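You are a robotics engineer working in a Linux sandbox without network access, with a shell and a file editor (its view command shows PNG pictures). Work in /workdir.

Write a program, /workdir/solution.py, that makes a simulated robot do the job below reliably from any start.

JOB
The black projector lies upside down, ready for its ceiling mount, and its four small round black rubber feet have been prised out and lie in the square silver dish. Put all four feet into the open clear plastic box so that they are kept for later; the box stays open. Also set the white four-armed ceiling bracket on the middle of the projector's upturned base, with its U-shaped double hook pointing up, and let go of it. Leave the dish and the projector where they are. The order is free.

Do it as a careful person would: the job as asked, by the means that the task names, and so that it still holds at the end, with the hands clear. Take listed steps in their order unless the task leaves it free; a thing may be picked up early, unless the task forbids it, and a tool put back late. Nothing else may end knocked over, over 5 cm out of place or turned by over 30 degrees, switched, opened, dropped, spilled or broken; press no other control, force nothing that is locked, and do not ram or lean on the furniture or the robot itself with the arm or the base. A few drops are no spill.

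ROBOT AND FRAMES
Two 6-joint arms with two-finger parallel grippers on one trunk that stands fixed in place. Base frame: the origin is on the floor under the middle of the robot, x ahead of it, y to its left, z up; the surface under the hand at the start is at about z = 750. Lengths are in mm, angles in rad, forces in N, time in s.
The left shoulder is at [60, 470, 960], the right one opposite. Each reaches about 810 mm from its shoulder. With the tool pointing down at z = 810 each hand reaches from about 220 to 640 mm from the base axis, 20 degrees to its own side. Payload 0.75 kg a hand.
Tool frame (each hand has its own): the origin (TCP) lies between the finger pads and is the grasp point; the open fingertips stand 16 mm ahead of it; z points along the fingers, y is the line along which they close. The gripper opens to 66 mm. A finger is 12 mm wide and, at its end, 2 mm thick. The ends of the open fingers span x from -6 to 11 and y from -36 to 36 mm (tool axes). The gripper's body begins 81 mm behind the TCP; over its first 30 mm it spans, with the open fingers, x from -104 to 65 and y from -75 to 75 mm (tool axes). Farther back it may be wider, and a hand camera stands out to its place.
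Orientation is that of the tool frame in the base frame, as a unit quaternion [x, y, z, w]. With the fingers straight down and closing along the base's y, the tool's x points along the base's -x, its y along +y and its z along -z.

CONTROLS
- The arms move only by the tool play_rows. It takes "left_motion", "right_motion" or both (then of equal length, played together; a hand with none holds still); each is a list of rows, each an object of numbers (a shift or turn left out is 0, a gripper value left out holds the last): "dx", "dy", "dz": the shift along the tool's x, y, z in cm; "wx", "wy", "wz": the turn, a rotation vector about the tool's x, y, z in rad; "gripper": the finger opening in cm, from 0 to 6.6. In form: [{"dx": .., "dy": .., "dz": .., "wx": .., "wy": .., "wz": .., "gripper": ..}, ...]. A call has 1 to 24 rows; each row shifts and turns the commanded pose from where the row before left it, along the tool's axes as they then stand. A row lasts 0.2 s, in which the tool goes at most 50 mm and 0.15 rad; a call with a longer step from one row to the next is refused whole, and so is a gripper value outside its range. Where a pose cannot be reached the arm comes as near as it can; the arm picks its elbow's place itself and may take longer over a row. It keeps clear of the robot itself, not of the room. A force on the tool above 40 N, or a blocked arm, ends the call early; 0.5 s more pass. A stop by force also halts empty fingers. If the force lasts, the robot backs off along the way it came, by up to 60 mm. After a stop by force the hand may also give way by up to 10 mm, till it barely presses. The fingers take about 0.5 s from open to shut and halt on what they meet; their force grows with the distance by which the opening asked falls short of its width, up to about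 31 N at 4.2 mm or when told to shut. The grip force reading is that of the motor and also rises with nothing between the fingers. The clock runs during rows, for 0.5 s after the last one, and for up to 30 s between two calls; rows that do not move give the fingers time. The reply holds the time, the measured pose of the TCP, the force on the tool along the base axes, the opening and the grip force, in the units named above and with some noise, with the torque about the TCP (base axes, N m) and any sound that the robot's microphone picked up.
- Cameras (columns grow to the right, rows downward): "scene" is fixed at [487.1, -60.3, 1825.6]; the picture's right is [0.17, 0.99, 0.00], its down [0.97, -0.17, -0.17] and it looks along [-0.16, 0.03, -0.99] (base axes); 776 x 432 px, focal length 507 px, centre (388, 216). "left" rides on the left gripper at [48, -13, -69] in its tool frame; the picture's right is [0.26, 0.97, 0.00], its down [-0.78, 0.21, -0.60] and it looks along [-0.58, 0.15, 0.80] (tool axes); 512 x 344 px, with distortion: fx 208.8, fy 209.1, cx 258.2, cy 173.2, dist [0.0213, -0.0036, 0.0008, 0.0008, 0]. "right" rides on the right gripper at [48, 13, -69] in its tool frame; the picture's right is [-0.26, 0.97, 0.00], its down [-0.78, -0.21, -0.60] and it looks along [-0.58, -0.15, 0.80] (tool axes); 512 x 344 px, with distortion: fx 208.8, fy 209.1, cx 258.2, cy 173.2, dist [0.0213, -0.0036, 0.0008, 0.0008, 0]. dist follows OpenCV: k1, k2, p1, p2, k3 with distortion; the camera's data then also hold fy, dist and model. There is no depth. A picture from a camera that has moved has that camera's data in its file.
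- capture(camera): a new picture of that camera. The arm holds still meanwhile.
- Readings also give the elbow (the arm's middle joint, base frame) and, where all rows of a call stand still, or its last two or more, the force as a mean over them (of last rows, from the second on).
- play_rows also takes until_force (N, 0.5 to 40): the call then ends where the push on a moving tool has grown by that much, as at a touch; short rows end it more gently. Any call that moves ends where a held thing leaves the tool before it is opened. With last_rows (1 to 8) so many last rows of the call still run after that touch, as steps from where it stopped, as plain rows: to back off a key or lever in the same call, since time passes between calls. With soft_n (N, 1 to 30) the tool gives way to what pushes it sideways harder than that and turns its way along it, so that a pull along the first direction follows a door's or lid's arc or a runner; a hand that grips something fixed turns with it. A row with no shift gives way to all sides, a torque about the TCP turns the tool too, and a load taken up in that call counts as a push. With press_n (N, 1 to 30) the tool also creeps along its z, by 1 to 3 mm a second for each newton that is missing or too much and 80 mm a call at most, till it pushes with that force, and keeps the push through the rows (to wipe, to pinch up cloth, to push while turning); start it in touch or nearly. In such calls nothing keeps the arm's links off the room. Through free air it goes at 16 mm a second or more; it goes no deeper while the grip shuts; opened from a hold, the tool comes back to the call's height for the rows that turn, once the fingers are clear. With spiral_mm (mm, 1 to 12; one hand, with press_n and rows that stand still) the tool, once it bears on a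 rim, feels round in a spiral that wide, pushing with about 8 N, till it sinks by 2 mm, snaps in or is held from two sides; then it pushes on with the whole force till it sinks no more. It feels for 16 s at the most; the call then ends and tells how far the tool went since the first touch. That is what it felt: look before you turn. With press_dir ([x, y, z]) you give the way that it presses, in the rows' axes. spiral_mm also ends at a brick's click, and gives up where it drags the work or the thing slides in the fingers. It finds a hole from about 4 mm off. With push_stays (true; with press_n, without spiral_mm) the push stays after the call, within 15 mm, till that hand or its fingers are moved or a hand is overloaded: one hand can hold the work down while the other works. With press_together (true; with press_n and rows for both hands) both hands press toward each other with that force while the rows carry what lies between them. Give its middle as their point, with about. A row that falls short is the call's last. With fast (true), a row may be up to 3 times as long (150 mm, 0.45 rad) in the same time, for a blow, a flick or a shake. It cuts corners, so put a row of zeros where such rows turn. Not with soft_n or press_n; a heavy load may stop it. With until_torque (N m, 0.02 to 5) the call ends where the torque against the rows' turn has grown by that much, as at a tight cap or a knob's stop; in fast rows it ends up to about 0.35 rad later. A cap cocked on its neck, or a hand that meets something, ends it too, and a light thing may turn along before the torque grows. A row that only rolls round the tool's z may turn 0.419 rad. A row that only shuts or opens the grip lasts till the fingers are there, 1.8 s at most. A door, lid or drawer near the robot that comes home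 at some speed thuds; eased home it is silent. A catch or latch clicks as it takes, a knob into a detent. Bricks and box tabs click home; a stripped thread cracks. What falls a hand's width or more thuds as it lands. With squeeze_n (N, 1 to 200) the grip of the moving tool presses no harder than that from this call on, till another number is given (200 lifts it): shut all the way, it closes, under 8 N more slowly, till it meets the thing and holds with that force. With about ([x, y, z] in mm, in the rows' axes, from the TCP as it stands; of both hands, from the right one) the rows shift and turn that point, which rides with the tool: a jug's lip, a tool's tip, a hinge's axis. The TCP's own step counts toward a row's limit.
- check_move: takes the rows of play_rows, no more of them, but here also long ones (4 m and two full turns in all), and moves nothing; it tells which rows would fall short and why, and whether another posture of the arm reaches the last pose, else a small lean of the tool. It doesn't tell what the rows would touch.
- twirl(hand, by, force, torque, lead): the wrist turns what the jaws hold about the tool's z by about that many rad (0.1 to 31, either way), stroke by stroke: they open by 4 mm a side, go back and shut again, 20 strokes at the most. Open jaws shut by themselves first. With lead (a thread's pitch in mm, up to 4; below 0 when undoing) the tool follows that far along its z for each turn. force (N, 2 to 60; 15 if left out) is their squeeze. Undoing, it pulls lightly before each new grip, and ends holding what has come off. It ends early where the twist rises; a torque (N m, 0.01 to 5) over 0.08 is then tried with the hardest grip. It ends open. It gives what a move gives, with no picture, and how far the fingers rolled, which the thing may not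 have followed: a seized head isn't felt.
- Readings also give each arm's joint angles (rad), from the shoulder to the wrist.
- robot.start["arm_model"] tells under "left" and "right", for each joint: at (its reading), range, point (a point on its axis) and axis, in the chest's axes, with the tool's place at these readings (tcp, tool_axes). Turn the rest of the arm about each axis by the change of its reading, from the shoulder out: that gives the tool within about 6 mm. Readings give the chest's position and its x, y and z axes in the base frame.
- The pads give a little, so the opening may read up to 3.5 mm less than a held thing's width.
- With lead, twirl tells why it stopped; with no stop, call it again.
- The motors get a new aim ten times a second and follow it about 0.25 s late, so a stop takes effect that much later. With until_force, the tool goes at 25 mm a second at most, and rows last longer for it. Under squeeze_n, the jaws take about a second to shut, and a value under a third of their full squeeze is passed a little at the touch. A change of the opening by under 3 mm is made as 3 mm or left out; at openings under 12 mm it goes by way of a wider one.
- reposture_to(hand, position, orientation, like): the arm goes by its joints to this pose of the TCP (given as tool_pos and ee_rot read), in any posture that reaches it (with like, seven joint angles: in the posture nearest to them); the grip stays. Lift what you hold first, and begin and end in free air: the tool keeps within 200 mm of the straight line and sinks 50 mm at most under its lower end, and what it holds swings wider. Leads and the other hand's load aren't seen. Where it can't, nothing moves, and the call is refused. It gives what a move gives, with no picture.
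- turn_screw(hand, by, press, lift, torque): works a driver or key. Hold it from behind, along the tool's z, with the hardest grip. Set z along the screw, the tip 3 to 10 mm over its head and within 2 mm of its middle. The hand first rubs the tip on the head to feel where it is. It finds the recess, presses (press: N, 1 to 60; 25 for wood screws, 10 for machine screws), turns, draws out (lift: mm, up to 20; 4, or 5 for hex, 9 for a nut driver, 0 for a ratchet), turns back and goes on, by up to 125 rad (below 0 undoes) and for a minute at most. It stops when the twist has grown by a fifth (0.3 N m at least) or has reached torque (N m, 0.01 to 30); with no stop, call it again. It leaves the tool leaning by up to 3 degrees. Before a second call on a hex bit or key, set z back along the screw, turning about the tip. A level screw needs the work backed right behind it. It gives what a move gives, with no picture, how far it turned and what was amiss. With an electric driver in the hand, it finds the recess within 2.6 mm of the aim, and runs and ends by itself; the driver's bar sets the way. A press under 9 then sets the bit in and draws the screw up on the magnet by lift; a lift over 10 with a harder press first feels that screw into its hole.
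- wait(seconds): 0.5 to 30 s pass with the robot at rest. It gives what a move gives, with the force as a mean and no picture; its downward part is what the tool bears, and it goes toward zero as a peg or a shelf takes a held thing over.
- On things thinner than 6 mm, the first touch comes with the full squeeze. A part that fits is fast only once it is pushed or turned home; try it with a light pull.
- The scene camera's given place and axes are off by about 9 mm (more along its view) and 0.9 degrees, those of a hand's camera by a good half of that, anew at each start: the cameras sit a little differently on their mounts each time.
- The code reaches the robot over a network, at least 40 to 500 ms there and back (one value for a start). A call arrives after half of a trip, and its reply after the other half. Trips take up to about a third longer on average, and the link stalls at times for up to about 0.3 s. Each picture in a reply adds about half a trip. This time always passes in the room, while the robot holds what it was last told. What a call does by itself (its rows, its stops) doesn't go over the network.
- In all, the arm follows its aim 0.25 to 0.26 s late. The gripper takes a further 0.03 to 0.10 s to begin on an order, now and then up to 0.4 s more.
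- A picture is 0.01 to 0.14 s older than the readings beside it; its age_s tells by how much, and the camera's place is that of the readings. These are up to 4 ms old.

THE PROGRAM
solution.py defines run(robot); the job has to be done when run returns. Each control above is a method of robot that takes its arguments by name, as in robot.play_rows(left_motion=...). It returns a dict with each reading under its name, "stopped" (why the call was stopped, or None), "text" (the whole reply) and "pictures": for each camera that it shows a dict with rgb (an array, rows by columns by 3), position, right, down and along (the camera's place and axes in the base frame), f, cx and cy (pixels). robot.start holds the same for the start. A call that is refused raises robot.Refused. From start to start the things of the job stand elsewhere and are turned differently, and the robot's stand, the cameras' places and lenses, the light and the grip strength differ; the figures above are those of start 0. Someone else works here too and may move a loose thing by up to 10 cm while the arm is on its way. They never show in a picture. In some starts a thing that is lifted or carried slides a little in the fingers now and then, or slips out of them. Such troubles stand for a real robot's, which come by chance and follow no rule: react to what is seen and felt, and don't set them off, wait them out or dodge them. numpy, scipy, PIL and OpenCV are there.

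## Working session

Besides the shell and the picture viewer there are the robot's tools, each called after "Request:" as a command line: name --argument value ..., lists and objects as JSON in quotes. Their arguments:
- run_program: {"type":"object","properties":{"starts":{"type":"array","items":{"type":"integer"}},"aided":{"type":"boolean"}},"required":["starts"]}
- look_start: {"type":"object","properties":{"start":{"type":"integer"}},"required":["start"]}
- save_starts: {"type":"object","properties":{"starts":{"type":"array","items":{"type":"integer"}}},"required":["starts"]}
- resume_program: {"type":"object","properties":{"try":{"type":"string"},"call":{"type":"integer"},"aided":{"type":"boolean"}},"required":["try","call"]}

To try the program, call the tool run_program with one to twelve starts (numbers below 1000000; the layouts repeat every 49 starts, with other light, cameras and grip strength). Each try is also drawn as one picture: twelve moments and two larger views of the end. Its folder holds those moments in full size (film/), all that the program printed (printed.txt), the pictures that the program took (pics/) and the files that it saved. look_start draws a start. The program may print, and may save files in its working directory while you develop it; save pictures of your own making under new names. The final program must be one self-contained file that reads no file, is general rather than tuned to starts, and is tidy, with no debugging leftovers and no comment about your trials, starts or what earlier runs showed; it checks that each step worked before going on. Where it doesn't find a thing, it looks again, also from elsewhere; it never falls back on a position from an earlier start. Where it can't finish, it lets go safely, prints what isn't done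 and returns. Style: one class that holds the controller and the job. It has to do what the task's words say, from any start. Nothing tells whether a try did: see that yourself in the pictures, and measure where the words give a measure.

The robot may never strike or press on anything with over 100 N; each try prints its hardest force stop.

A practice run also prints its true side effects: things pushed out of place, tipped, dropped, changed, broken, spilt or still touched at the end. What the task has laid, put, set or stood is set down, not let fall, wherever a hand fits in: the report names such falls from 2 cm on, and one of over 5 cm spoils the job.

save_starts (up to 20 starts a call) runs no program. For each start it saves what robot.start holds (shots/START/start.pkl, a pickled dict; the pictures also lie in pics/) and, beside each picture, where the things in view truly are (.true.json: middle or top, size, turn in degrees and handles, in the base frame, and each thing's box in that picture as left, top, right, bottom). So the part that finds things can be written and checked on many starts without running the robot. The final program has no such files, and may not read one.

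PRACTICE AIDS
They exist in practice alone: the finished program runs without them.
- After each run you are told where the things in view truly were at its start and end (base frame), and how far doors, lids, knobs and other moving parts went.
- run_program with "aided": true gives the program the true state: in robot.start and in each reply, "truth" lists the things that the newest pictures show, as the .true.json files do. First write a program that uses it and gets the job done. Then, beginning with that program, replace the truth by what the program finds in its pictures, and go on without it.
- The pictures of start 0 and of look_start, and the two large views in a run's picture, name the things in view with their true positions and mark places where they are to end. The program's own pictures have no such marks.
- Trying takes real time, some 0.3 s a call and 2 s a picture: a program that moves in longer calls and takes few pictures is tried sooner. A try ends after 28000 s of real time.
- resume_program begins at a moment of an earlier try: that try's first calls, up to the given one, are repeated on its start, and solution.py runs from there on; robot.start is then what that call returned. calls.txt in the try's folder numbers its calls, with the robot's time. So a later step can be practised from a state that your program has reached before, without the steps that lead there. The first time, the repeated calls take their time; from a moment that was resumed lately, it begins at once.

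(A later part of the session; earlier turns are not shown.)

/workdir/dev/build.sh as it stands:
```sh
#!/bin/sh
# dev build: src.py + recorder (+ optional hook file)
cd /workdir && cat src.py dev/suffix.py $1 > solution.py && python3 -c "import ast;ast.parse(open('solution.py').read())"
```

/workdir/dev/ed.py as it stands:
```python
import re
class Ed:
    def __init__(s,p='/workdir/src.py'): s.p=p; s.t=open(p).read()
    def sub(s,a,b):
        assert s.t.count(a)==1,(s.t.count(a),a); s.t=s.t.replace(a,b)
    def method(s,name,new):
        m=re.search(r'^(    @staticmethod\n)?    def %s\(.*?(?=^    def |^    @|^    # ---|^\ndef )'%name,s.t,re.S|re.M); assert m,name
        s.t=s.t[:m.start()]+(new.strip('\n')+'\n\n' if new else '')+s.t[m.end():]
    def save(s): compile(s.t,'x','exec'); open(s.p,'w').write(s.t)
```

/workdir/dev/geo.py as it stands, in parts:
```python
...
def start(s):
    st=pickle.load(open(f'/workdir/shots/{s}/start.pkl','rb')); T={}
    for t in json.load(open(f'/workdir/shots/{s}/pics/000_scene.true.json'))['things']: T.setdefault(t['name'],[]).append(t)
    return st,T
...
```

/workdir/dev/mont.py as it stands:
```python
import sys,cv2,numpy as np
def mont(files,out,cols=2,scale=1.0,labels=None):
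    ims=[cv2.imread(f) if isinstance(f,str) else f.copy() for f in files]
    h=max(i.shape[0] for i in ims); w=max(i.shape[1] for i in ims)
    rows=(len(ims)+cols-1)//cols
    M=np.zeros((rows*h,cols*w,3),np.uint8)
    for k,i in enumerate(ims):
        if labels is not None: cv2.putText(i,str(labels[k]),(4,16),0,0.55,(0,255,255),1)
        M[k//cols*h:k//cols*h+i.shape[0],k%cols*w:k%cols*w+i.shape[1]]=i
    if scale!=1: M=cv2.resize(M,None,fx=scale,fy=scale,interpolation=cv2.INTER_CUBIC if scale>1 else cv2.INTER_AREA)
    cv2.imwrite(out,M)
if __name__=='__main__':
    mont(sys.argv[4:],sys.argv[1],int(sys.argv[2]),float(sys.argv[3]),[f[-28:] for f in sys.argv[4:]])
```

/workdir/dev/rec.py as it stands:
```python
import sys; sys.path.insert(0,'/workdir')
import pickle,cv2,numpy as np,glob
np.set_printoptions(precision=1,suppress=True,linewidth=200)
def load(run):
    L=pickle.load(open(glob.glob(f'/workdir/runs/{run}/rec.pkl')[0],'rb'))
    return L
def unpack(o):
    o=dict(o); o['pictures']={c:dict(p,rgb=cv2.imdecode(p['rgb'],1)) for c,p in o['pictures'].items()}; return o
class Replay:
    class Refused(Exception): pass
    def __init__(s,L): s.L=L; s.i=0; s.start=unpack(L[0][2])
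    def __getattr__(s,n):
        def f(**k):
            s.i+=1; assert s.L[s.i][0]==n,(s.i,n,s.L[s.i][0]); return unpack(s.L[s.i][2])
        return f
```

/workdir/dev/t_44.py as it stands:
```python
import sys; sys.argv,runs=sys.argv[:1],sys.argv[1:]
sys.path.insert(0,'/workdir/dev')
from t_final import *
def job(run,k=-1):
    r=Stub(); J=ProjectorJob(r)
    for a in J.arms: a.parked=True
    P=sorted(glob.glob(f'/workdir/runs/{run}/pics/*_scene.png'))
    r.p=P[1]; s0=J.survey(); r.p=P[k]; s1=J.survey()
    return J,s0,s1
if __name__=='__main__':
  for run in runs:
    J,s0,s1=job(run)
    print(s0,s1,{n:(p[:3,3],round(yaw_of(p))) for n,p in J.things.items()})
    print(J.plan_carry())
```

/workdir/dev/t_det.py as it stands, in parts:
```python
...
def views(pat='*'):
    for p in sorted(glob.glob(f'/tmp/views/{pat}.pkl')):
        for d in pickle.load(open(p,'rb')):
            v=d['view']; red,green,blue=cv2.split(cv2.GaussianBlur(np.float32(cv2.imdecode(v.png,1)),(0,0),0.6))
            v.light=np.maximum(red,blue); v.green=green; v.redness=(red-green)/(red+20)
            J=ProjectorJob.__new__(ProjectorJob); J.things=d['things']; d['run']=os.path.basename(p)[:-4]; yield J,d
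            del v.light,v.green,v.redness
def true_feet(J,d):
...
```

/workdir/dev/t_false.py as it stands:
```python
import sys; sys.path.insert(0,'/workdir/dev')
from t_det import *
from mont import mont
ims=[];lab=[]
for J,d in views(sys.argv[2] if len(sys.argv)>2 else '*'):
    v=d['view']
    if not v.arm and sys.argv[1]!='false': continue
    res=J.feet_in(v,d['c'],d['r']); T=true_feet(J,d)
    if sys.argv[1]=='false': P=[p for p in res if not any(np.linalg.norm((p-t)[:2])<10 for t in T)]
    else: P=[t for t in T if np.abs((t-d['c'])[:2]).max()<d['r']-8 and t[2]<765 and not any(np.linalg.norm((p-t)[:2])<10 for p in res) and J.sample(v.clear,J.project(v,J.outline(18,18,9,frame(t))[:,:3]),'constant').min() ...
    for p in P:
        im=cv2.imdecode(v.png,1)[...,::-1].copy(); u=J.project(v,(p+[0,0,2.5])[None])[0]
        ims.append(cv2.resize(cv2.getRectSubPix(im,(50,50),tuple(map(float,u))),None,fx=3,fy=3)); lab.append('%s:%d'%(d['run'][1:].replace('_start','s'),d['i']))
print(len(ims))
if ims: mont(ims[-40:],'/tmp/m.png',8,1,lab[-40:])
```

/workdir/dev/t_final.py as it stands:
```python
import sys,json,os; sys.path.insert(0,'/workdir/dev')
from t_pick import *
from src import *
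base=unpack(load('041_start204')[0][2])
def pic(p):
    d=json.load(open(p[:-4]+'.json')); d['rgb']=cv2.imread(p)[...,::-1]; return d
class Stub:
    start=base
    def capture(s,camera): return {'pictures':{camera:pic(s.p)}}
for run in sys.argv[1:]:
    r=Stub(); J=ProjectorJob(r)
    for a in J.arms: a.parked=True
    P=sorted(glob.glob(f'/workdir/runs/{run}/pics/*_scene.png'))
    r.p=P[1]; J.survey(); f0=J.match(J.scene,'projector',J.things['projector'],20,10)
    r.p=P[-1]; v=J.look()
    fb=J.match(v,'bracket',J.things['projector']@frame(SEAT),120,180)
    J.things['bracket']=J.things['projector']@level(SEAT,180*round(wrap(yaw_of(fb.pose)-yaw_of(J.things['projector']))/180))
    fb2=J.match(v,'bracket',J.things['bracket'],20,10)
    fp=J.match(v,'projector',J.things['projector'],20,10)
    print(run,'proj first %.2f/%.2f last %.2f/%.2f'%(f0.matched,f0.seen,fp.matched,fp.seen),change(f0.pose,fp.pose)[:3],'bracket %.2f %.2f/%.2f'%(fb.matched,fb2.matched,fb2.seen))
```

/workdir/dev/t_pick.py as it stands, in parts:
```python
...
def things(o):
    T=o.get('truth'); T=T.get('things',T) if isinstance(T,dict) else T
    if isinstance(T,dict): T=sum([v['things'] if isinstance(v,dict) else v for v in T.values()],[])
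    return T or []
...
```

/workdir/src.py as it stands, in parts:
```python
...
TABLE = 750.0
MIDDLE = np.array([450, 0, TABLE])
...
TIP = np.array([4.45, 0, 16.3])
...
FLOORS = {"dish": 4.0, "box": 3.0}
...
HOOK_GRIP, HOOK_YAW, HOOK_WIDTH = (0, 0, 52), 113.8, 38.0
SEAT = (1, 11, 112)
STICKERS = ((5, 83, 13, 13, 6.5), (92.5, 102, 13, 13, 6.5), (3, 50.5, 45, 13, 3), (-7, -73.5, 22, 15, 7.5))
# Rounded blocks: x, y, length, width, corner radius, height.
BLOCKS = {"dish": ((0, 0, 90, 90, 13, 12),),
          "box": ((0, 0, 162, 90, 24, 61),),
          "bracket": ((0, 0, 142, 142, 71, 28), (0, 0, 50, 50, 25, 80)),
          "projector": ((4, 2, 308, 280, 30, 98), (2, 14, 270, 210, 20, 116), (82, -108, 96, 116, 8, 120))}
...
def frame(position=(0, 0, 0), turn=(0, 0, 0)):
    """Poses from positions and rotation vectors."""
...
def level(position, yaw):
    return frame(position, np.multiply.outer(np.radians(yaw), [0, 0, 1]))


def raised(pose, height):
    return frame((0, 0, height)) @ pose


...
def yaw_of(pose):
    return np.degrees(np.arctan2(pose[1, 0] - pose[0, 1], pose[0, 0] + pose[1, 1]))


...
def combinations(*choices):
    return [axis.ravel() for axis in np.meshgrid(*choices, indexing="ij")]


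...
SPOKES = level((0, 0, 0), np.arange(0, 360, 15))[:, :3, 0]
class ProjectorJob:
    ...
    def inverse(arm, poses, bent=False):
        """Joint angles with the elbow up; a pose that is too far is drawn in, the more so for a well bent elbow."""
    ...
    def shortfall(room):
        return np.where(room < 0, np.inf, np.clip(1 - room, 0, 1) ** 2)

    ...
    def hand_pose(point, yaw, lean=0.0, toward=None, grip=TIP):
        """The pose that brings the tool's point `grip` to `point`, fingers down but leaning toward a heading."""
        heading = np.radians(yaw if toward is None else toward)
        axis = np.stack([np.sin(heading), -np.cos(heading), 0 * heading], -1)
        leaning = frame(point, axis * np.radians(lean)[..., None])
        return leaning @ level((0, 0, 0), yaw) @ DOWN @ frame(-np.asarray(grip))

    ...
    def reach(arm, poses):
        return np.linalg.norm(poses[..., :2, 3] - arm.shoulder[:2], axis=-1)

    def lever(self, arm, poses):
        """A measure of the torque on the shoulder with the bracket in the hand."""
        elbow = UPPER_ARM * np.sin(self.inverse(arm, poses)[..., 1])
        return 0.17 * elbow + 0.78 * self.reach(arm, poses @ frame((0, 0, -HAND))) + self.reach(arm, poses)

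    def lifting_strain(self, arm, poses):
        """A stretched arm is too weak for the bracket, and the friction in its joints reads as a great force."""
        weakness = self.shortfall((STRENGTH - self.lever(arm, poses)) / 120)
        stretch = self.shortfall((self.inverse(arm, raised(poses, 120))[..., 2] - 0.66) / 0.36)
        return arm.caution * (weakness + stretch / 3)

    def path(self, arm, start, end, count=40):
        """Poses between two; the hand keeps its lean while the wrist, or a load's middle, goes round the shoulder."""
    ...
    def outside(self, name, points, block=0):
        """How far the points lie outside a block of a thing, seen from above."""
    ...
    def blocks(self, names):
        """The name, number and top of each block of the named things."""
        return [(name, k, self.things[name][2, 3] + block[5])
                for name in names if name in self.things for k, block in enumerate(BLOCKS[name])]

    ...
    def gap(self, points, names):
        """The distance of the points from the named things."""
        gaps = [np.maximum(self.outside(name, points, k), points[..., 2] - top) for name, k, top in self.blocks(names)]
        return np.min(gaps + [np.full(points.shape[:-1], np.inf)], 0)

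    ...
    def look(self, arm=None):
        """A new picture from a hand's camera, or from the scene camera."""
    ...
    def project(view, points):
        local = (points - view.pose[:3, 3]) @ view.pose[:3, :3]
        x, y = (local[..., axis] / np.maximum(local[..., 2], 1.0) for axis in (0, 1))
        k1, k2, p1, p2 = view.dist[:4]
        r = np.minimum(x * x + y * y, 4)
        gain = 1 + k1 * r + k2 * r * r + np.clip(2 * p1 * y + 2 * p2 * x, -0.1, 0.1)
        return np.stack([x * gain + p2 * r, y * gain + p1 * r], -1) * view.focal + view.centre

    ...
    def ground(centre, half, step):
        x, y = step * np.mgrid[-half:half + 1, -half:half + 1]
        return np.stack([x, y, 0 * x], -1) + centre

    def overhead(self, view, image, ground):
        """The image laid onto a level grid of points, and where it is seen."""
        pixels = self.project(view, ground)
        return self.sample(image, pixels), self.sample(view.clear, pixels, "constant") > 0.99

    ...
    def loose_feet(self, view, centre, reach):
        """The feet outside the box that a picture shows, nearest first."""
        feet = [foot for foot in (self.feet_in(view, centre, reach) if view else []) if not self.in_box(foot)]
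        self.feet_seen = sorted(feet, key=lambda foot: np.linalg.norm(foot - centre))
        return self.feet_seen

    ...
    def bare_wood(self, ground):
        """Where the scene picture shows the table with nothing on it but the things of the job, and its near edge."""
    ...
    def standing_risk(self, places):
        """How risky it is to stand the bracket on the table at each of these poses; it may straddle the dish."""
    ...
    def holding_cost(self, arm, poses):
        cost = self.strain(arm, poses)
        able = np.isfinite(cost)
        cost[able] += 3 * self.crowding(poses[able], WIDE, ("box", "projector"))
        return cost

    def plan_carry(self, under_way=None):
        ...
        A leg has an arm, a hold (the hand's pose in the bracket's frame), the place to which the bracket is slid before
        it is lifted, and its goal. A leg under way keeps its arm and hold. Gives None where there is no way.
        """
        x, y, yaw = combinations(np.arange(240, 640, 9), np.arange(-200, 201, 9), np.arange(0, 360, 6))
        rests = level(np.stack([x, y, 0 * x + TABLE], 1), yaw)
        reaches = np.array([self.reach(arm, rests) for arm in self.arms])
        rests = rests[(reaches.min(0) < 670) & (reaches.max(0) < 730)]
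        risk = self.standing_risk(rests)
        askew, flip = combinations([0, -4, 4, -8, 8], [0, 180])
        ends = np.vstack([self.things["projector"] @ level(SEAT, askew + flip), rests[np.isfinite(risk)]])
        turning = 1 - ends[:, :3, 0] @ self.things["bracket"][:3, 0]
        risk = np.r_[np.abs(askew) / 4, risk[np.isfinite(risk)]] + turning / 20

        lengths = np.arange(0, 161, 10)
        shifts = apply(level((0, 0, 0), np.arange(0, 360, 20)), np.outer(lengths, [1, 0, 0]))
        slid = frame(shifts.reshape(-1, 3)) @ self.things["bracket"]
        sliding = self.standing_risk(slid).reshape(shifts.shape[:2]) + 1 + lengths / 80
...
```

```bash
cd /workdir && cat dev/t_plan4.py; sed -n 586,608p src.py; cat > dev/t_44b.py <<'E'
import sys; sys.path.insert(0,'/workdir/dev')
from t_44 import *
J,_,_=job('045_start44')
off=np.array([-10,4,0.]); J.scene.pose=frame(off)@J.scene.pose
for n in J.things: J.things[n]=frame(off)@J.things[n]
x, y, yaw = combinations(np.arange(240, 640, 6), np.arange(-200, 201, 6), np.arange(0, 360, 6))
rests = level(np.stack([x, y, 0 * x + TABLE], 1), yaw)
reaches = np.array([J.reach(arm, rests) for arm in J.arms])
k=(reaches.min(0) < 700) & (reaches.max(0) < 760); rests=rests[k]; reaches=reaches[:,k]
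risk=J.standing_risk(rests); ok=np.isfinite(risk); print(ok.sum())
R=rests[ok]; risk=risk[ok]; reaches=reaches[:,ok]
best={}
for arm in J.arms:
    L=[]
    for yaw, lean in zip(*combinations([HOOK_YAW, HOOK_YAW + 180], np.arange(0, 76, 5))):
        hold = J.hand_pose(HOOK_GRIP, yaw, lean, grip=TIP - [0, 0, 10])
        h=J.holding_cost(arm,R@hold); L.append(np.where(np.isfinite(h),np.floor(J.lever(arm,R@hold))+lean/100,np.inf))
    best[arm.name]=np.min(L,0)
o=np.argsort(np.maximum(*best.values())+reaches.max(0)*1e-3)[:15]
for i in o: print(R[i][:2,3],round(yaw_of(R[i])),'risk %.1f'%risk[i],reaches[:,i],'%.2f %.2f'%(best['right'][i],best['left'][i]))
for i in np.argsort(reaches.max(0))[:8]: print(R[i][:2,3],round(yaw_of(R[i])),'risk %.1f'%risk[i],reaches[:,i],'%.2f %.2f'%(best['right'][i],best['left'][i]))
g=J.ground(MIDDLE,125,4.0); bare,edge=J.bare_wood(g); print('edge',edge)
g1=J.ground(MIDDLE,400,1.0); rgb=cv2.imread('/workdir/runs/045_start44/pics/135_scene.png')
px=J.project(J.scene,g1).astype(np.float32); im=cv2.remap(rgb,px[...,0],px[...,1],1)
b=cv2.resize(bare,None,fx=4,fy=4,interpolation=0)[102:903,102:903]; im[b==0,1]=200
for n,kk,top in J.blocks(BLOCKS): im[np.abs(J.outside(n,g1,kk))<.7]=(255,255,0)
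for p in R: cv2.circle(im,(int(p[1,3]+400),int(p[0,3]-50)),1,(255,0,0),-1)
for arm in J.arms:
    for r in (600,650,700): cv2.circle(im,(int(arm.shoulder[1]+400),int(arm.shoulder[0]-50)),r,(0,255,255),1)
cv2.imwrite('/tmp/m.png',im)
E
python dev/t_44b.py
```

```text
import sys,time; sys.path.insert(0,'/workdir/dev'); sys.path.insert(0,'/workdir')
import geo,pickle
from src import *
class Fake:
    def __init__(s,st): s.start=st; s.next=st
N={'dish':'screw dish','box':'food box','bracket':'ceiling bracket','projector':'projector'}
TS=[geo.start(s)[1] for s in range(35)]; st=geo.start(0)[0]
def rel(T,n): return np.r_[np.subtract(T[N[n]][0]['centre'][:2],T['screw dish'][0]['centre'][:2]),T[N[n]][0]['yaw']+44.2*(n=='bracket')]
def layout(seed):
    rng=np.random.default_rng(seed)
    while 1:
        J=ProjectorJob(Fake(st)); d=np.array(TS[rng.integers(35)]['screw dish'][0]['centre'][:2])
        for n in N:
            r=rel(TS[rng.integers(35)],n)+(rng.normal(0,[12,15,8]) if n in('box','projector') else 0); J.things[n]=level((*(d+r[:2]),750),r[2])
        E={n:apply(J.things[n],J.models[n].edges[:,:3]) for n in N}
        if min(J.gap(E[a]*[1,1,0]+[0,0,750],(b,)).min() for a,b in (('dish','box'),('dish','projector'),('bracket','box'),('bracket','projector')))>15: break
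    J.bare_wood=lambda g:(np.uint8((g[...,0]<d[0]+380)&~((g[...,0]>d[0]+300)&(abs(g[...,1]-d[1]+240)<12))),d[0]-100)
    return J,d
if __name__=='__main__':
  for s in range(int(sys.argv[1]),int(sys.argv[2])):
    J,d=layout(s); o=[]
    for k in range(4):
        leg=J.plan_carry()
        if leg is None: o.append('NONE'); break
        sl=np.linalg.norm((leg.slid-J.things['bracket'])[:3,3]); g=np.array([leg.slid@leg.hold,leg.goal@leg.hold]); J.things['bracket']=B=leg.goal
        E=apply(B,J.models['bracket'].edges[:,:3])
        o.append('c%.1f %s t%d%s T%d/%d cr %.1f/%.1f'%(leg.cost,leg.arm.name[0],np.degrees(np.arccos(-leg.hold[2,2]))+.5,' SLIDE%d'%sl if sl else '',*J.lever(leg.arm,g),*J.crowding(g,66,('box','projector')))+('' if B[2,3]>800 else ' (%d,%d) gap %d dish %d'%(*B[:2,3],J.gap(E,('box','projector')).min(),J.outside('dish',E[E[:,2]<760]).min())))
        if J.bracket_seated(): break
    print(s,d,J.things['projector'][:2,3].round(),' | '.join(o),flush=True)
    def build_models(self):
        """For each thing its edges, their height, its symmetry, and how much it counts to be paler and to be less red
        than the table."""
        disc, arms = self.outline(142, 142, 71, frame((0, 0, 26)), 2), []
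        for root, hole in zip(ARM_ROOTS, ARM_HOLES):
            way = unit(hole - root)
            end = level((*hole, 0), np.degrees(np.arctan2(way[1], way[0])))
            pad = self.outline(63, 21, 10.5, end @ frame((-20, 0, 2)), 2, 4)
            bar = self.outline(120, 21, 1, end @ frame((-60, 0, 22)), 1)
            arms += [pad[(pad[:, :2] - hole) @ way > -16],
                     bar[((bar[:, :2] - hole) @ way < -30) & (np.hypot(*bar[:, :2].T) > 76)]]
            disc = disc[np.linalg.norm(disc[:, :2] - root - 12 * way, axis=1) > 17]
        stickers = [self.outline(*size, frame((x, y, 116)), spacing=2.5) for x, y, *size in STICKERS]
        body = self.outline(304, 276, 30, frame((4, 2, 86)), 55, 10)
        body = body[(body[:, 1] > -120) | (np.abs(body[:, 0] - 82) > 55)]
        table = {"dish": (self.outline(90, 90, 13, frame((0, 0, 11.5)), spacing=4), 11.5, 90, 0, 150),
                 "box": (self.outline(162, 90, 24, frame((0, 0, 60))), 60, 180, 1, 100),
                 "bracket": (np.vstack([disc] + arms), 24, 360, 1, 0),
                 "projector": (np.vstack([body] + stickers), 116, 360, 1, 150)}
        return {name: SimpleNamespace(edges=edges, top=top, period=period, pale=pale, grey=grey)
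                for name, (edges, top, period, pale, grey) in table.items()}

    @staticmethod
5593
[300.  -8.] 90 risk 19.0 [520.6 534.9] 898.35 995.00
[300.  -8.] -90 risk 19.5 [520.6 534.9] 898.35 995.00
[330.  -2.] 108 risk 15.6 [540.3 543.8] 869.60 1003.25
[300. -14.] 90 risk 19.9 [515.3 540.2] 888.35 1005.00
[300. -14.] -90 risk 20.6 [515.3 540.2] 888.35 1005.00
[312.  -8.] 96 risk 17.0 [526.3 540.4] 882.45 1006.00
[306. -14.] 90 risk 20.3 [518.1 542.9] 884.40 1010.00
[306. -14.] -90 risk 20.3 [518.1 542.9] 884.40 1010.00
[342.   4.] 114 risk 18.3 [551.5 544.7] 899.50 1012.00
[330.  -8.] 108 risk 15.6 [535.1 549. ] 866.55 1012.30
[324.  -8.] 102 risk 16.3 [532.1 546.1] 858.65 1014.10
[300. -20.] -90 risk 21.5 [510.  545.6] 877.35 1015.00
[300. -20.] 90 risk 20.7 [510.  545.6] 877.35 1015.00
[312. -14.] 96 risk 17.3 [521.  545.7] 872.45 1015.00
[306. -20.] 90 risk 19.5 [512.9 548.3] 874.40 1020.00
[300.  -8.] 90 risk 19.0 [520.6 534.9] 898.35 995.00
[300.  -8.] -90 risk 19.5 [520.6 534.9] 898.35 995.00
[300. -14.] -90 risk 20.6 [515.3 540.2] 888.35 1005.00
[300. -14.] 90 risk 19.9 [515.3 540.2] 888.35 1005.00
[312.  -8.] 96 risk 17.0 [526.3 540.4] 882.45 1006.00
[306. -14.] 90 risk 20.3 [518.1 542.9] 884.40 1010.00
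[306. -14.] -90 risk 20.3 [518.1 542.9] 884.40 1010.00
[330.  -2.] 108 risk 15.6 [540.3 543.8] 869.60 1003.25
edge 234.0
```

View /tmp/m.png

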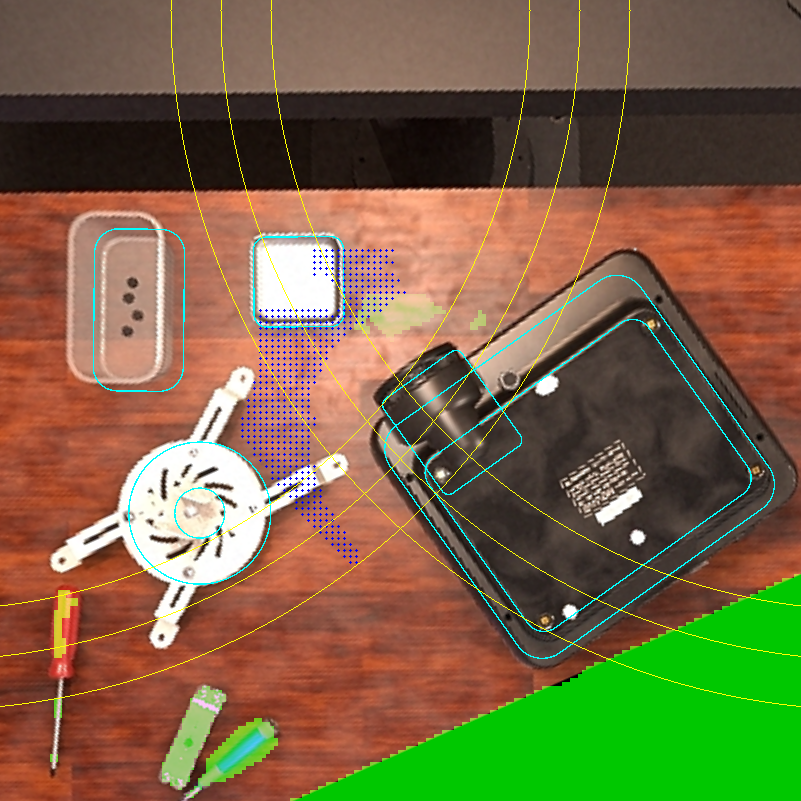

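```bash
cd /workdir && cat > dev/t_44c.py <<'E'
import sys; sys.path.insert(0,'/workdir/dev')
from t_44 import *
J,_,_=job('045_start44')
off=np.array([-10,4,0.]); J.scene.pose=frame(off)@J.scene.pose
for n in J.things: J.things[n]=frame(off)@J.things[n]
np.set_printoptions(precision=2)
ends=J.things['projector']@level(SEAT,np.array([0,8,-8,180,188,172]))
arm=J.arms[1]
for lean in (0,5,10,20,30):
    hold = J.hand_pose(HOOK_GRIP, HOOK_YAW, np.array(lean), grip=TIP - [0, 0, 10]); P=ends@hold
    print(lean,J.holding_cost(arm,P),J.lever(arm,P).round(),'elbow',J.inverse(arm,P)[:3,2],J.inverse(arm,raised(P,40))[:3,2],J.inverse(arm,raised(P,120))[:3,2],J.lifting_strain(arm,P))
E
python dev/t_44c.py; python dev/t_plan5.py r 0 35; sed -n 108,135p runs/045_start39/calls.txt | tr '\n' ';'
```

```text
0 [0.01 0.   0.01 0.01 0.01 0.  ] [1006. 1005. 1007. 1006. 1007. 1005.] elbow [0.74 0.74 0.73] [0.61 0.62 0.61] [0.45 0.45 0.45] [inf inf inf inf inf inf]
5 [0.01 0.02 0.   0.   0.   0.02] [1006. 1007. 1005. 1006. 1005. 1007.] elbow [0.74 0.72 0.75] [0.61 0.59 0.63] [0.45 0.45 0.45] [inf inf inf inf inf inf]
10 [0.01 0.05 0.   0.   0.   0.04] [1007. 1011. 1003. 1006. 1003. 1010.] elbow [0.73 0.69 0.77] [0.61 0.56 0.65] [0.45 0.45 0.45] [inf inf inf inf inf inf]
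20 [0.02 0.17 0.   0.01 0.   0.13] [1010. 1019. 1002. 1009. 1001. 1017.] elbow [0.72 0.64 0.8 ] [0.6  0.5  0.69] [0.45 0.45 0.45] [inf inf inf inf inf inf]
30 [0.03 0.4  0.   0.01 0.   0.29] [1016. 1028. 1003. 1013. 1001. 1026.] elbow [0.71 0.57 0.82] [0.6  0.45 0.73] [0.45 0.45 0.45] [inf inf inf inf inf inf]
0 c8 r30 T993/993/936 b0.85 (366,-38,-5) d32 | c3 l30 T1016/1016/717 b0.87
1 c6 r40 T1016/1019/1019 b0.70 (393,25,-24) d25 | c2 l20 T986/986/682 b1.05
2 c7 r40 T1016/1016/974 b0.72 (375,-11,-5) d23 | c2 l20 T1011/1011/728 b1.12
3 c8 r40 S20 T1028/1028/1012 b0.66 (375,7,0) d25 | c2 l20 T981/981/686 b1.07
4 c9 r35 S39 T1000/1000/952 b0.71 (375,-38,0) d22 | c3 l30 T1022/1022/651 b0.78
5 c6 r30 T993/1000/1000 b0.85 (375,-2,-5) d24 | c2 l20 T997/997/706 b1.00
6 c6 r40 T1016/1016/1012 b0.60 (393,25,-30) d35 | c2 l20 T990/990/699 b1.24
7 c11 r20 T1014/1014/957 b0.86 (357,-74,168) d35 | c4 l40 T1042/1042/974 b0.71
8 c8 r40 T1016/1016/949 b0.72 (375,-29,-5) d24 | c3 l30 T1010/1010/742 b0.77
9 c6 r20 T979/979/907 b0.80 (294,-20,-102) d34 | c2 l25 T995/995/699 b1.09
10 c7 r35 S39 T1000/1000/967 b0.46 (348,-2,-108) d61 | c2 l30 T994/994/675 b1.33
11 c12 r40 S50 T1009/1031/1031 b0.76 (420,-11,-5) d28 | c5 l25 T1047/1047/863 b0.97
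12 c8 r40 T1016/1016/938 b0.72 (375,-29,-12) d29 | c3 l25 T1027/1027/862 b0.90
13 c10 r40 S50 T1006/1056/1056 b0.73 (420,7,-5) d28 | c2 l30 T1006/1006/797 b0.90
14 c14 r35 S60 T997/998/998 b0.77 (420,-47,0) d31 | c6 l35 T1071/1071/867 b0.83
15 c8 r35 S29 T1020/1020/1017 b0.56 (384,34,-41) d33 | c2 l20 T976/976/776 b1.30
16 c5 r40 T1016/1016/1012 b0.60 (393,25,-30) d35 | c2 l20 T990/990/716 b1.24
17 c15 r30 T1036/1036/923 b0.86 (366,-47,-5) d37 | c6 l25 T1045/1045/828 b1.05
18 c8 r35 S39 T1000/1000/980 b0.71 (375,-11,-5) d26 | c2 l25 T996/996/793 b0.88
19 c9 r40 S20 T1033/1033/1014 b0.66 (375,16,-5) d25 | c2 l15 T984/984/686 b1.07
20 c9 r40 T1017/1017/912 b0.72 (366,-56,0) d38 | c3 l30 T1043/1043/755 b0.88
21 c8 r35 S39 T1002/1002/990 b0.70 (375,-11,0) d28 | c2 l25 T994/994/671 b0.85
22 c5 r15 T941/967/967 b1.00 (357,-20,-24) d19 | c2 l25 T1002/1002/808 b0.88
23 c6 r35 T1026/1026/986 b0.65 (384,7,-30) d32 | c2 l25 T995/995/745 b1.15
24 c10 r35 S60 T997/1049/1049 b0.77 (420,-2,-5) d28 | c3 l30 T1020/1020/881 b0.80
25 c5 r35 T1026/1026/1003 b0.61 (393,16,-36) d38 | c2 l30 T991/991/528 b1.08
26 c6 r35 S39 T1000/1000/988 b0.47 (339,25,-96) d37 | c2 l25 T960/960/514 b0.74
27 c10 r30 S30 T1039/1039/1019 b0.82 (384,-2,0) d21 | c2 l20 T1005/1005/773 b1.03
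28 c7 r35 S39 T1000/1000/992 b0.47 (366,-2,-114) d47 | c2 l30 T1001/1001/825 b0.79
29 c8 r40 T1016/1016/951 b0.72 (375,-20,-12) d29 | c2 l25 T1013/1013/827 b0.87
30 c6 r35 S39 T1000/1000/988 b0.47 (339,25,-96) d37 | c2 l25 T959/959/658 b1.23
31 c12 r35 S39 T994/999/999 b0.82 (420,-38,-5) d28 | c5 l35 T1061/1061/1014 b0.76
32 c6 r35 S39 T1000/1000/988 b0.47 (339,25,-96) d37 | c2 l25 T960/960/656 b1.24
33 c5 r20 T979/989/989 b0.87 (357,7,-41) d34 | c2 l25 T977/977/639 b1.10
34 c4 r25 T918/996/996 b0.74 (366,16,-48) d65 | c2 l25 T980/980/508 b0.92
108 182.3 s play_rows;109 184.3 s play_rows;110 185.5 s play_rows;111 187.7 s play_rows;112 189.2 s play_rows;113 189.3 s capture;114 194.8 s play_rows;115 195.6 s play_rows;116 195.7 s capture;117 201.8 s play_rows;118 201.9 s capture;119 204.7 s play_rows;120 204.8 s capture;121 206.8 s play_rows;122 208.8 s play_rows;123 210.8 s play_rows;124 212.0 s play_rows;125 216.7 s play_rows;126 222.1 s play_rows;127 222.2 s capture;128 224.6 s play_rows;129 226.8 s play_rows;130 228.9 s play_rows;131 229.0 s capture;132 231.0 s play_rows;133 233.2 s play_rows;134 235.2 s play_rows;135 236.3 s play_rows;
```

```bash
cd /workdir && cat > dev/t_41.py <<'E'
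import sys; sys.path.insert(0,'/workdir/dev')
from t_44 import *
np.set_printoptions(precision=2)
J,_,_=job('045_start41',2)
pk=J.peaks
def peaks(spots,score,least):
    s0=score.copy()
    for p in pk(spots,score,least*.8):
        print('   peak',p,'%.2f'%s0[np.linalg.norm(spots-p,axis=1).argmin()],least)
    return pk(spots,s0,least)
J.peaks=peaks
mid=(J.things['dish']+J.things['box'])[:3,3]/2
print(np.array(J.loose_feet(J.scene,mid,350)))
for n in (138,147,149,154,158):
    J.robot.p=f'/workdir/runs/045_start41/pics/{n}_right.png'; v=J.look(J.arms[0]); print(n); print(np.array(J.loose_feet(v,np.array([330,-190,750.]),80)))
E
python dev/t_41.py | tail -70
```

```text
   peak [451.15  80.47 755.  ] 0.49 0.55
   peak [603.15 131.47 755.  ] 0.49 0.55
   peak [ 207.15 -198.53  755.  ] 0.48 0.55
   peak [ 199.15 -467.53  755.  ] 0.48 0.55
   peak [177.15  63.47 755.  ] 0.48 0.55
   peak [201.15  15.47 755.  ] 0.48 0.55
   peak [612.15 124.47 755.  ] 0.48 0.55
   peak [585.15 -38.53 755.  ] 0.48 0.55
   peak [ 578.15 -200.53  755.  ] 0.47 0.55
   peak [354.15 122.47 755.  ] 0.47 0.55
   peak [ 108.15 -476.53  755.  ] 0.47 0.55
   peak [ 199.15 -220.53  755.  ] 0.47 0.55
   peak [529.15 -58.53 755.  ] 0.47 0.55
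   peak [ 567.15 -211.53  755.  ] 0.47 0.55
   peak [ 206.15 -109.53  755.  ] 0.47 0.55
   peak [590.15 -45.53 755.  ] 0.47 0.55
   peak [ 637.15 -119.53  755.  ] 0.47 0.55
   peak [423.15  82.47 755.  ] 0.46 0.55
   peak [ 206.15 -189.53  755.  ] 0.46 0.55
   peak [613.15 144.47 755.  ] 0.46 0.55
   peak [430.15 139.47 755.  ] 0.46 0.55
   peak [ 206.15 -101.53  755.  ] 0.46 0.55
   peak [599.15 -62.53 755.  ] 0.46 0.55
   peak [ 200.15 -280.53  755.  ] 0.46 0.55
   peak [619.15  83.47 755.  ] 0.46 0.55
   peak [588.15  80.47 755.  ] 0.46 0.55
   peak [424.15 144.47 755.  ] 0.46 0.55
   peak [   1.15 -425.53  755.  ] 0.46 0.55
   peak [350.15  21.47 755.  ] 0.45 0.55
   peak [378.15  83.47 755.  ] 0.45 0.55
   peak [ 208.15 -461.53  755.  ] 0.45 0.55
   peak [408.15 135.47 755.  ] 0.45 0.55
   peak [198.15 -81.53 755.  ] 0.45 0.55
   peak [ 207.15 -155.53  755.  ] 0.45 0.55
   peak [262.15 -22.53 755.  ] 0.45 0.55
   peak [529.15  -5.53 755.  ] 0.45 0.55
   peak [ 506.15 -129.53  755.  ] 0.45 0.55
   peak [437.15 -68.53 755.  ] 0.45 0.55
   peak [  -5.85 -428.53  755.  ] 0.45 0.55
   peak [   8.15 -422.53  755.  ] 0.45 0.55
   peak [178.15  78.47 755.  ] 0.45 0.55
   peak [ 208.15 -127.53  755.  ] 0.44 0.55
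   peak [   2.15 -477.53  755.  ] 0.44 0.55
   peak [ 206.15 -411.53  755.  ] 0.44 0.55
[[ 201.39 -148.48  750.  ]
 [ 204.4   -93.38  750.  ]
 [ 204.4  -206.59  750.  ]
 [ 204.4   -84.36  750.  ]
 [ 201.39 -213.6   750.  ]
 [ 206.4   -69.34  750.  ]
 [ 204.4  -236.64  750.  ]
 [ 202.39 -250.67  750.  ]
 [ 205.4   -44.29  750.  ]
 [ 205.4  -260.69  750.  ]
 [ 202.39 -340.83  750.  ]
 [ 206.4  -355.86  750.  ]
 [ 328.62  116.    750.  ]]
138
[]
147
[]
149
   peak [ 326.5 -187.5  755. ] 0.55 0.43
[[ 326.5 -187.5  750. ]]
154
   peak [ 326.  -189.5  755. ] 0.43 0.43
[[ 326.  -189.5  750. ]]
158
   peak [ 326.5 -190.5  755. ] 0.42 0.43
[]
```

```bash
cd /workdir && cat > /tmp/e.py <<'E'
import sys; sys.path.insert(0,'/workdir/dev')
from ed import Ed
e=Ed()
e.method('pale_spots','''
    def pale_spots(self, view, ground, step):
        """The middles of small pale discs, in a dark ring or on wood: the glued faces of feet that lie upside down."""
        shade, seen = self.overhead(view, np.log(view.light + 5), ground)
        paleness, redness = (self.overhead(view, image, ground)[0] for image in (view.pale, view.redness))
        face = cv2.erode(shade, cv2.getStructuringElement(cv2.MORPH_ELLIPSE, (int(5 / step) + 1,) * 2))
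        border = int(9 / step)
        circle = cv2.circle(np.zeros((2 * border + 1,) * 2, np.uint8), (border, border), border, 1)
        on_wood = cv2.filter2D(redness, -1, circle / circle.sum()) > redness + 0.12
        score = on_wood * np.maximum(cv2.GaussianBlur(paleness, (0, 0), 2 / step) - cv2.dilate(paleness, circle), 0) / 80
        for spoke in SPOKES[:, :2] / step:
            line = [np.roll(shade, np.int32((radius * spoke).round()), (0, 1)) for radius in (4, 4.5, 5, 5.5, 7, 9)]
            ring, outside = np.min(line[:4], 0), np.max(line[4:], 0)
            score += (np.maximum(face - ring, 0) * np.maximum(outside - ring, 0)) ** 0.25 / len(SPOKES)
        pale = (face > np.log(np.where(on_wood, 80, 110))) & (redness < 0.2)
        pale &= np.pad(seen[border:-border, border:-border], border)
        return self.peaks(ground[pale], score[pale], 0.43)
''')
e.sub('''        grey, sharp = (0.2, 0.45) if view.arm else (0.3, 0.55)
''','''        grey, sharp, most = (0.2, 0.45, None) if view.arm else (0.3, 0.55, 0.5)
''')
e.sub("np.sqrt(np.maximum(contrast, 0)).mean(1), sharp)","np.sqrt(np.clip(contrast, 0, most)).mean(1), sharp)")
e.save()
E
python /tmp/e.py; sed -i 's/for p in pk(spots,score,least\*.8):/for p in list(pk(spots,score,least*.8))[:6]:/' dev/t_41.py; python dev/t_41.py; (time OMP_NUM_THREADS=1 python dev/t_det.py) 2>&1 | cut -c1-200
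```

```text
   peak [ 292.15 -312.53  755.  ] 0.71 0.55
   peak [ 322.15 -312.53  755.  ] 0.71 0.55
   peak [ 339.15 -317.53  755.  ] 0.71 0.55
   peak [325.15 197.47 755.  ] 0.69 0.55
   peak [489.15 -96.53 755.  ] 0.67 0.55
   peak [ 555.15 -109.53  755.  ] 0.66 0.55
[[ 201.39 -148.48  750.  ]
 [ 201.39 -209.59  750.  ]
 [ 328.62  116.    750.  ]]
138
   peak [ 328. -201.  755.] 1.09 0.43
[[ 328. -201.  750.]]
147
   peak [ 325.  -192.5  755. ] 1.05 0.43
[[ 325.  -192.5  750. ]]
149
   peak [ 326.5 -187.5  755. ] 1.46 0.43
[[ 326.5 -187.5  750. ]]
154
   peak [ 327.  -189.5  755. ] 1.48 0.43
[[ 327.  -189.5  750. ]]
158
   peak [ 326.5 -189.5  755. ] 1.42 0.43
[[ 326.5 -189.5  750. ]]
Traceback (most recent call last):
  File "/workdir/dev/t_det.py", line 24, in <module>
    v=d['view']; res=J.feet_in(v,d['c'],d['r']); T=true_feet(J,d)
                     ~~~~~~~~~^^^^^^^^^^^^^^^^^
  File "/workdir/src.py", line 800, in feet_in
    for spot in spots(view, ground, step):
                ~~~~~^^^^^^^^^^^^^^^^^^^^
  File "/workdir/src.py", line 780, in pale_spots
    paleness, redness = (self.overhead(view, image, ground)[0] for image in (view.pale, view.redness))
                                                                             ^^^^^^^^^
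AttributeError: 'types.SimpleNamespace' object has no attribute 'pale'

real	0m0.353s
user	0m0.296s
sys	0m0.056s
```

```bash
cd /workdir && sed -i 's/v.green=green;/v.green=green; v.pale=green-0.45*red;/; s/del v.light,v.green,v.redness/del v.light,v.green,v.redness,v.pale/' dev/t_det.py && cat > /tmp/q.py <<'E'
import sys; sys.path.insert(0,'/workdir/dev')
from t_44 import *
np.set_printoptions(precision=2)
J,_,_=job('045_start41',2); v=J.scene
x,y=230+459//4,170+(689-240)//4
print(v.pale[y-5:y+6,x-5:x+6].round()); print(v.redness[y-5:y+6,x-5:x+6])
E
python /tmp/q.py;  (time OMP_NUM_THREADS=1 python dev/t_det.py) 2>&1 | cut -c1-200
```

```text
[[ 50.  54.  57.  57.  54.  52.  52.  54.  57.  58.  57.]
 [ 55.  59.  61.  59.  58.  56.  54.  54.  56.  57.  54.]
 [ 58.  61.  62.  60.  59.  62.  59.  55.  56.  57.  53.]
 [ 58.  58.  59.  60.  70.  84.  80.  64.  58.  58.  54.]
 [ 54.  54.  55.  65.  98. 114. 108.  84.  64.  59.  54.]
 [ 52.  52.  53.  65. 103. 122. 113.  86.  65.  60.  56.]
 [ 52.  52.  54.  60.  84. 103.  92.  67.  61.  60.  58.]
 [ 50.  53.  55.  58.  60.  64.  58.  54.  56.  58.  58.]
 [ 50.  52.  54.  56.  55.  53.  50.  52.  54.  56.  58.]
 [ 51.  51.  52.  51.  51.  50.  49.  52.  55.  57.  57.]
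 [ 51.  50.  51.  51.  49.  47.  48.  51.  53.  54.  54.]]
[[0.21 0.2  0.19 0.2  0.21 0.21 0.21 0.2  0.19 0.19 0.19]
 [0.2  0.19 0.18 0.18 0.19 0.19 0.2  0.2  0.19 0.19 0.2 ]
 [0.2  0.19 0.17 0.17 0.18 0.17 0.18 0.19 0.19 0.19 0.2 ]
 [0.2  0.19 0.18 0.16 0.14 0.12 0.13 0.16 0.18 0.18 0.19]
 [0.2  0.2  0.18 0.14 0.09 0.07 0.09 0.12 0.15 0.17 0.18]
 [0.2  0.2  0.18 0.14 0.08 0.06 0.07 0.1  0.14 0.16 0.18]
 [0.2  0.2  0.18 0.15 0.1  0.08 0.09 0.12 0.15 0.16 0.18]
 [0.21 0.2  0.19 0.17 0.15 0.14 0.15 0.16 0.17 0.18 0.18]
 [0.21 0.2  0.2  0.19 0.19 0.18 0.19 0.18 0.18 0.19 0.19]
 [0.21 0.2  0.2  0.21 0.21 0.21 0.21 0.2  0.19 0.19 0.19]
 [0.2  0.21 0.21 0.21 0.22 0.23 0.22 0.21 0.2  0.2  0.21]]
('hand box', 'MISS') 29 024s55:113 024s55:127 024s55:149 024s55:163 024s55:163 024s55:179 024s55:217 024s55:241 024s55:277 024s55:311 024s55:325 024s55:349 024s55:351 024s55:371
('hand box', 'ok') 462 
('hand dish', 'FALSE') 4 022s4:89 023s53:9 028s61:120 028s61:176
('hand dish', 'MISS') 70 028s61:156 028s61:235 028s72:32 028s72:54 028s72:76 028s72:98 028s72:110 028s72:114 028s72:126 028s72:130 028s72:142 028s72:146 028s72:158 028s72:160
('hand dish', 'ok') 856 
('hand table', 'FALSE') 1 028s55:59
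('hand table', 'MISS') 5 027s59:104 027s59:134 027s59:140 027s59:163 027s59:169
('hand table', 'ok') 14 
('scene box', 'MISS') 7 027s59:132 027s59:161 027s82:84 027s82:114 027s82:114 027s82:140 027s82:140
('scene box', 'ok') 81 
('scene dish', 'FALSE') 5 027s59:102 027s59:132 028s55:140 028s55:154 028s55:174
('scene dish', 'MISS') 24 024s55:103 024s55:141 024s55:175 024s55:207 024s55:231 024s55:269 024s55:305 024s55:339 024s55:365 024s55:399 027s55:120 027s55:164 028s55:140 028s55:154
('scene dish', 'ok') 37 
('scene table', 'MISS') 3 027s59:102 027s59:132 027s59:161
('scene table', 'ok') 5 

real	2m49.174s
user	2m43.086s
sys	0m5.117s
```

```bash
cd /workdir && cat > /tmp/e.py <<'E'
import sys; sys.path.insert(0,'/workdir/dev')
from ed import Ed
e=Ed()
e.sub('''        on_wood = cv2.filter2D(redness, -1, circle / circle.sum()) > redness + 0.12
        score = on_wood * np.maximum(cv2.GaussianBlur(paleness, (0, 0), 2 / step) - cv2.dilate(paleness, circle), 0) / 80
''','''        on_wood = (cv2.filter2D(redness, -1, circle / circle.sum()) > redness + 0.07) & (self.gap(ground, FLOORS) > 3)
        standing_out = cv2.GaussianBlur(paleness, (0, 0), 2 / step) - cv2.dilate(paleness, circle)
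        score = on_wood * np.maximum(standing_out, 0) / 80
''')
e.save()
E
python /tmp/e.py; python dev/t_41.py | head -20; python dev/t_false.py miss 027_start59
```

```text
   peak [ 342.15 -189.53  755.  ] 0.58 0.43
   peak [ 292.15 -312.53  755.  ] 0.71 0.55
   peak [ 322.15 -312.53  755.  ] 0.71 0.55
   peak [ 339.15 -317.53  755.  ] 0.71 0.55
   peak [325.15 197.47 755.  ] 0.69 0.55
   peak [489.15 -96.53 755.  ] 0.67 0.55
   peak [ 555.15 -109.53  755.  ] 0.66 0.55
[[ 342.15 -189.53  750.  ]
 [ 201.39 -148.48  750.  ]
 [ 201.39 -209.59  750.  ]
 [ 328.62  116.    750.  ]]
138
   peak [ 328. -201.  755.] 1.09 0.43
[[ 328. -201.  750.]]
147
   peak [ 325.  -192.5  755. ] 1.05 0.43
[[ 325.  -192.5  750. ]]
149
   peak [ 326.5 -187.5  755. ] 1.46 0.43
[[ 326.5 -187.5  750. ]]
9
```

View /tmp/m.png

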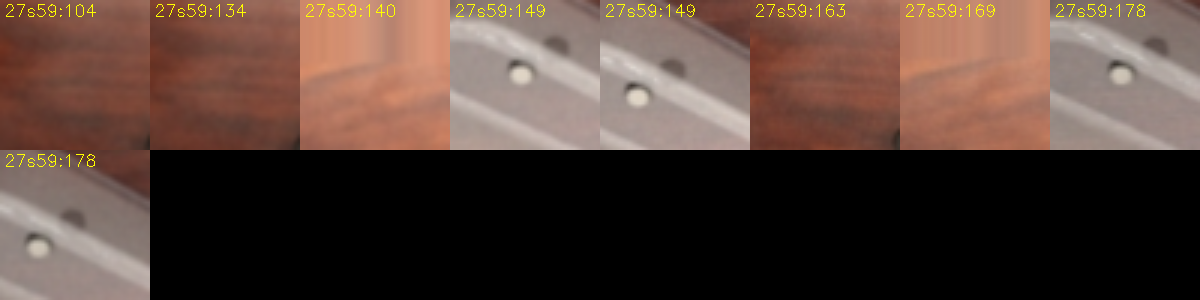

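```bash
cd /workdir && cat > /tmp/e.py <<'E'
import sys; sys.path.insert(0,'/workdir/dev')
from ed import Ed
e=Ed()
e.sub('''        stretch = self.shortfall((self.inverse(arm, raised(poses, 120))[..., 2] - 0.66) / 0.36)
''','''        lifted = frame(np.outer(TABLE + 177 - poses[:, 2, 3], [0, 0, 1])) @ poses
        stretch = self.shortfall((self.inverse(arm, lifted)[:, 2] - 0.66) / 0.36)
''')
e.sub('SEAT = (1, 11, 112)\n','SEAT, SEAT_TURNS = (1, 11, 112), (0, -4, 4, -8, 8)\n')
e.sub('combinations([0, -4, 4, -8, 8], [0, 180])','combinations(SEAT_TURNS, [0, 180])')
e.save()
E
python /tmp/e.py; cat > dev/h_yaw.py <<'E'
def _hook(J):
    global SEAT_TURNS
    import json
    T={t['name']:t for t in _things(J.reading)}
    key=round(T['projector']['centre'][0]),round(T['projector']['centre'][1])
    SEAT_TURNS=(_YAWS[min(_YAWS,key=lambda k:np.hypot(k[0]-key[0],k[1]-key[1]))],)
    print('turn',SEAT_TURNS)
    def sf(): return True
    J.stow_foot=sf; J.feet_in_box=4
    J.bracket_seated=lambda: 'bracket' in J.things and J.things['bracket'][2,3]>800
def _things(o):
    T=o.get('truth'); T=T.get('things',T) if isinstance(T,dict) else T
    if isinstance(T,dict): T=sum([v['things'] if isinstance(v,dict) else v for v in T.values()],[])
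    return T or []
_YAWS={(428,318):16,(427,216):-16,(416,244):26,(416,288):-26,(430,179):45,(448,226):90,(476,302):-50}
E
sh dev/build.sh dev/h_yaw.py; python dev/t_44.py 045_start44 | grep -o "cost=.*"; python - <<'E'
import sys; sys.path.insert(0,'/workdir/dev')
import geo,numpy as np
P=[geo.start(s)[1]['projector'][0] for s in range(35)]
P=[(*p['centre'][:2],p['yaw']) for p in P]+[(448,226,-73),(428,318,-94),(480,213,-90),(427,216,-104),(476,302,-58),(515,179,-55),(416,244,-70),(416,288,-87),(462,254,-25),(430,179,-120)]
P=np.array(P); r=np.hypot(P[:,0]-60,P[:,1]-470); o=np.argsort(-r)
print(np.c_[P,r][o][:8].round()); print(P.min(0),P.max(0))
E
```

```text
cost=np.float64(22.727952987136348))
[[ 574.  207. -104.  577.]
 [ 515.  179.  -55.  540.]
 [ 512.  182.  -37.  536.]
 [ 517.  271.  -93.  498.]
 [ 480.  213.  -90.  492.]
 [ 480.  218. -115.  490.]
 [ 507.  298. -110.  479.]
 [ 470.  236. -115.  472.]]
[ 340.  179. -120.] [574. 468.   3.]
```

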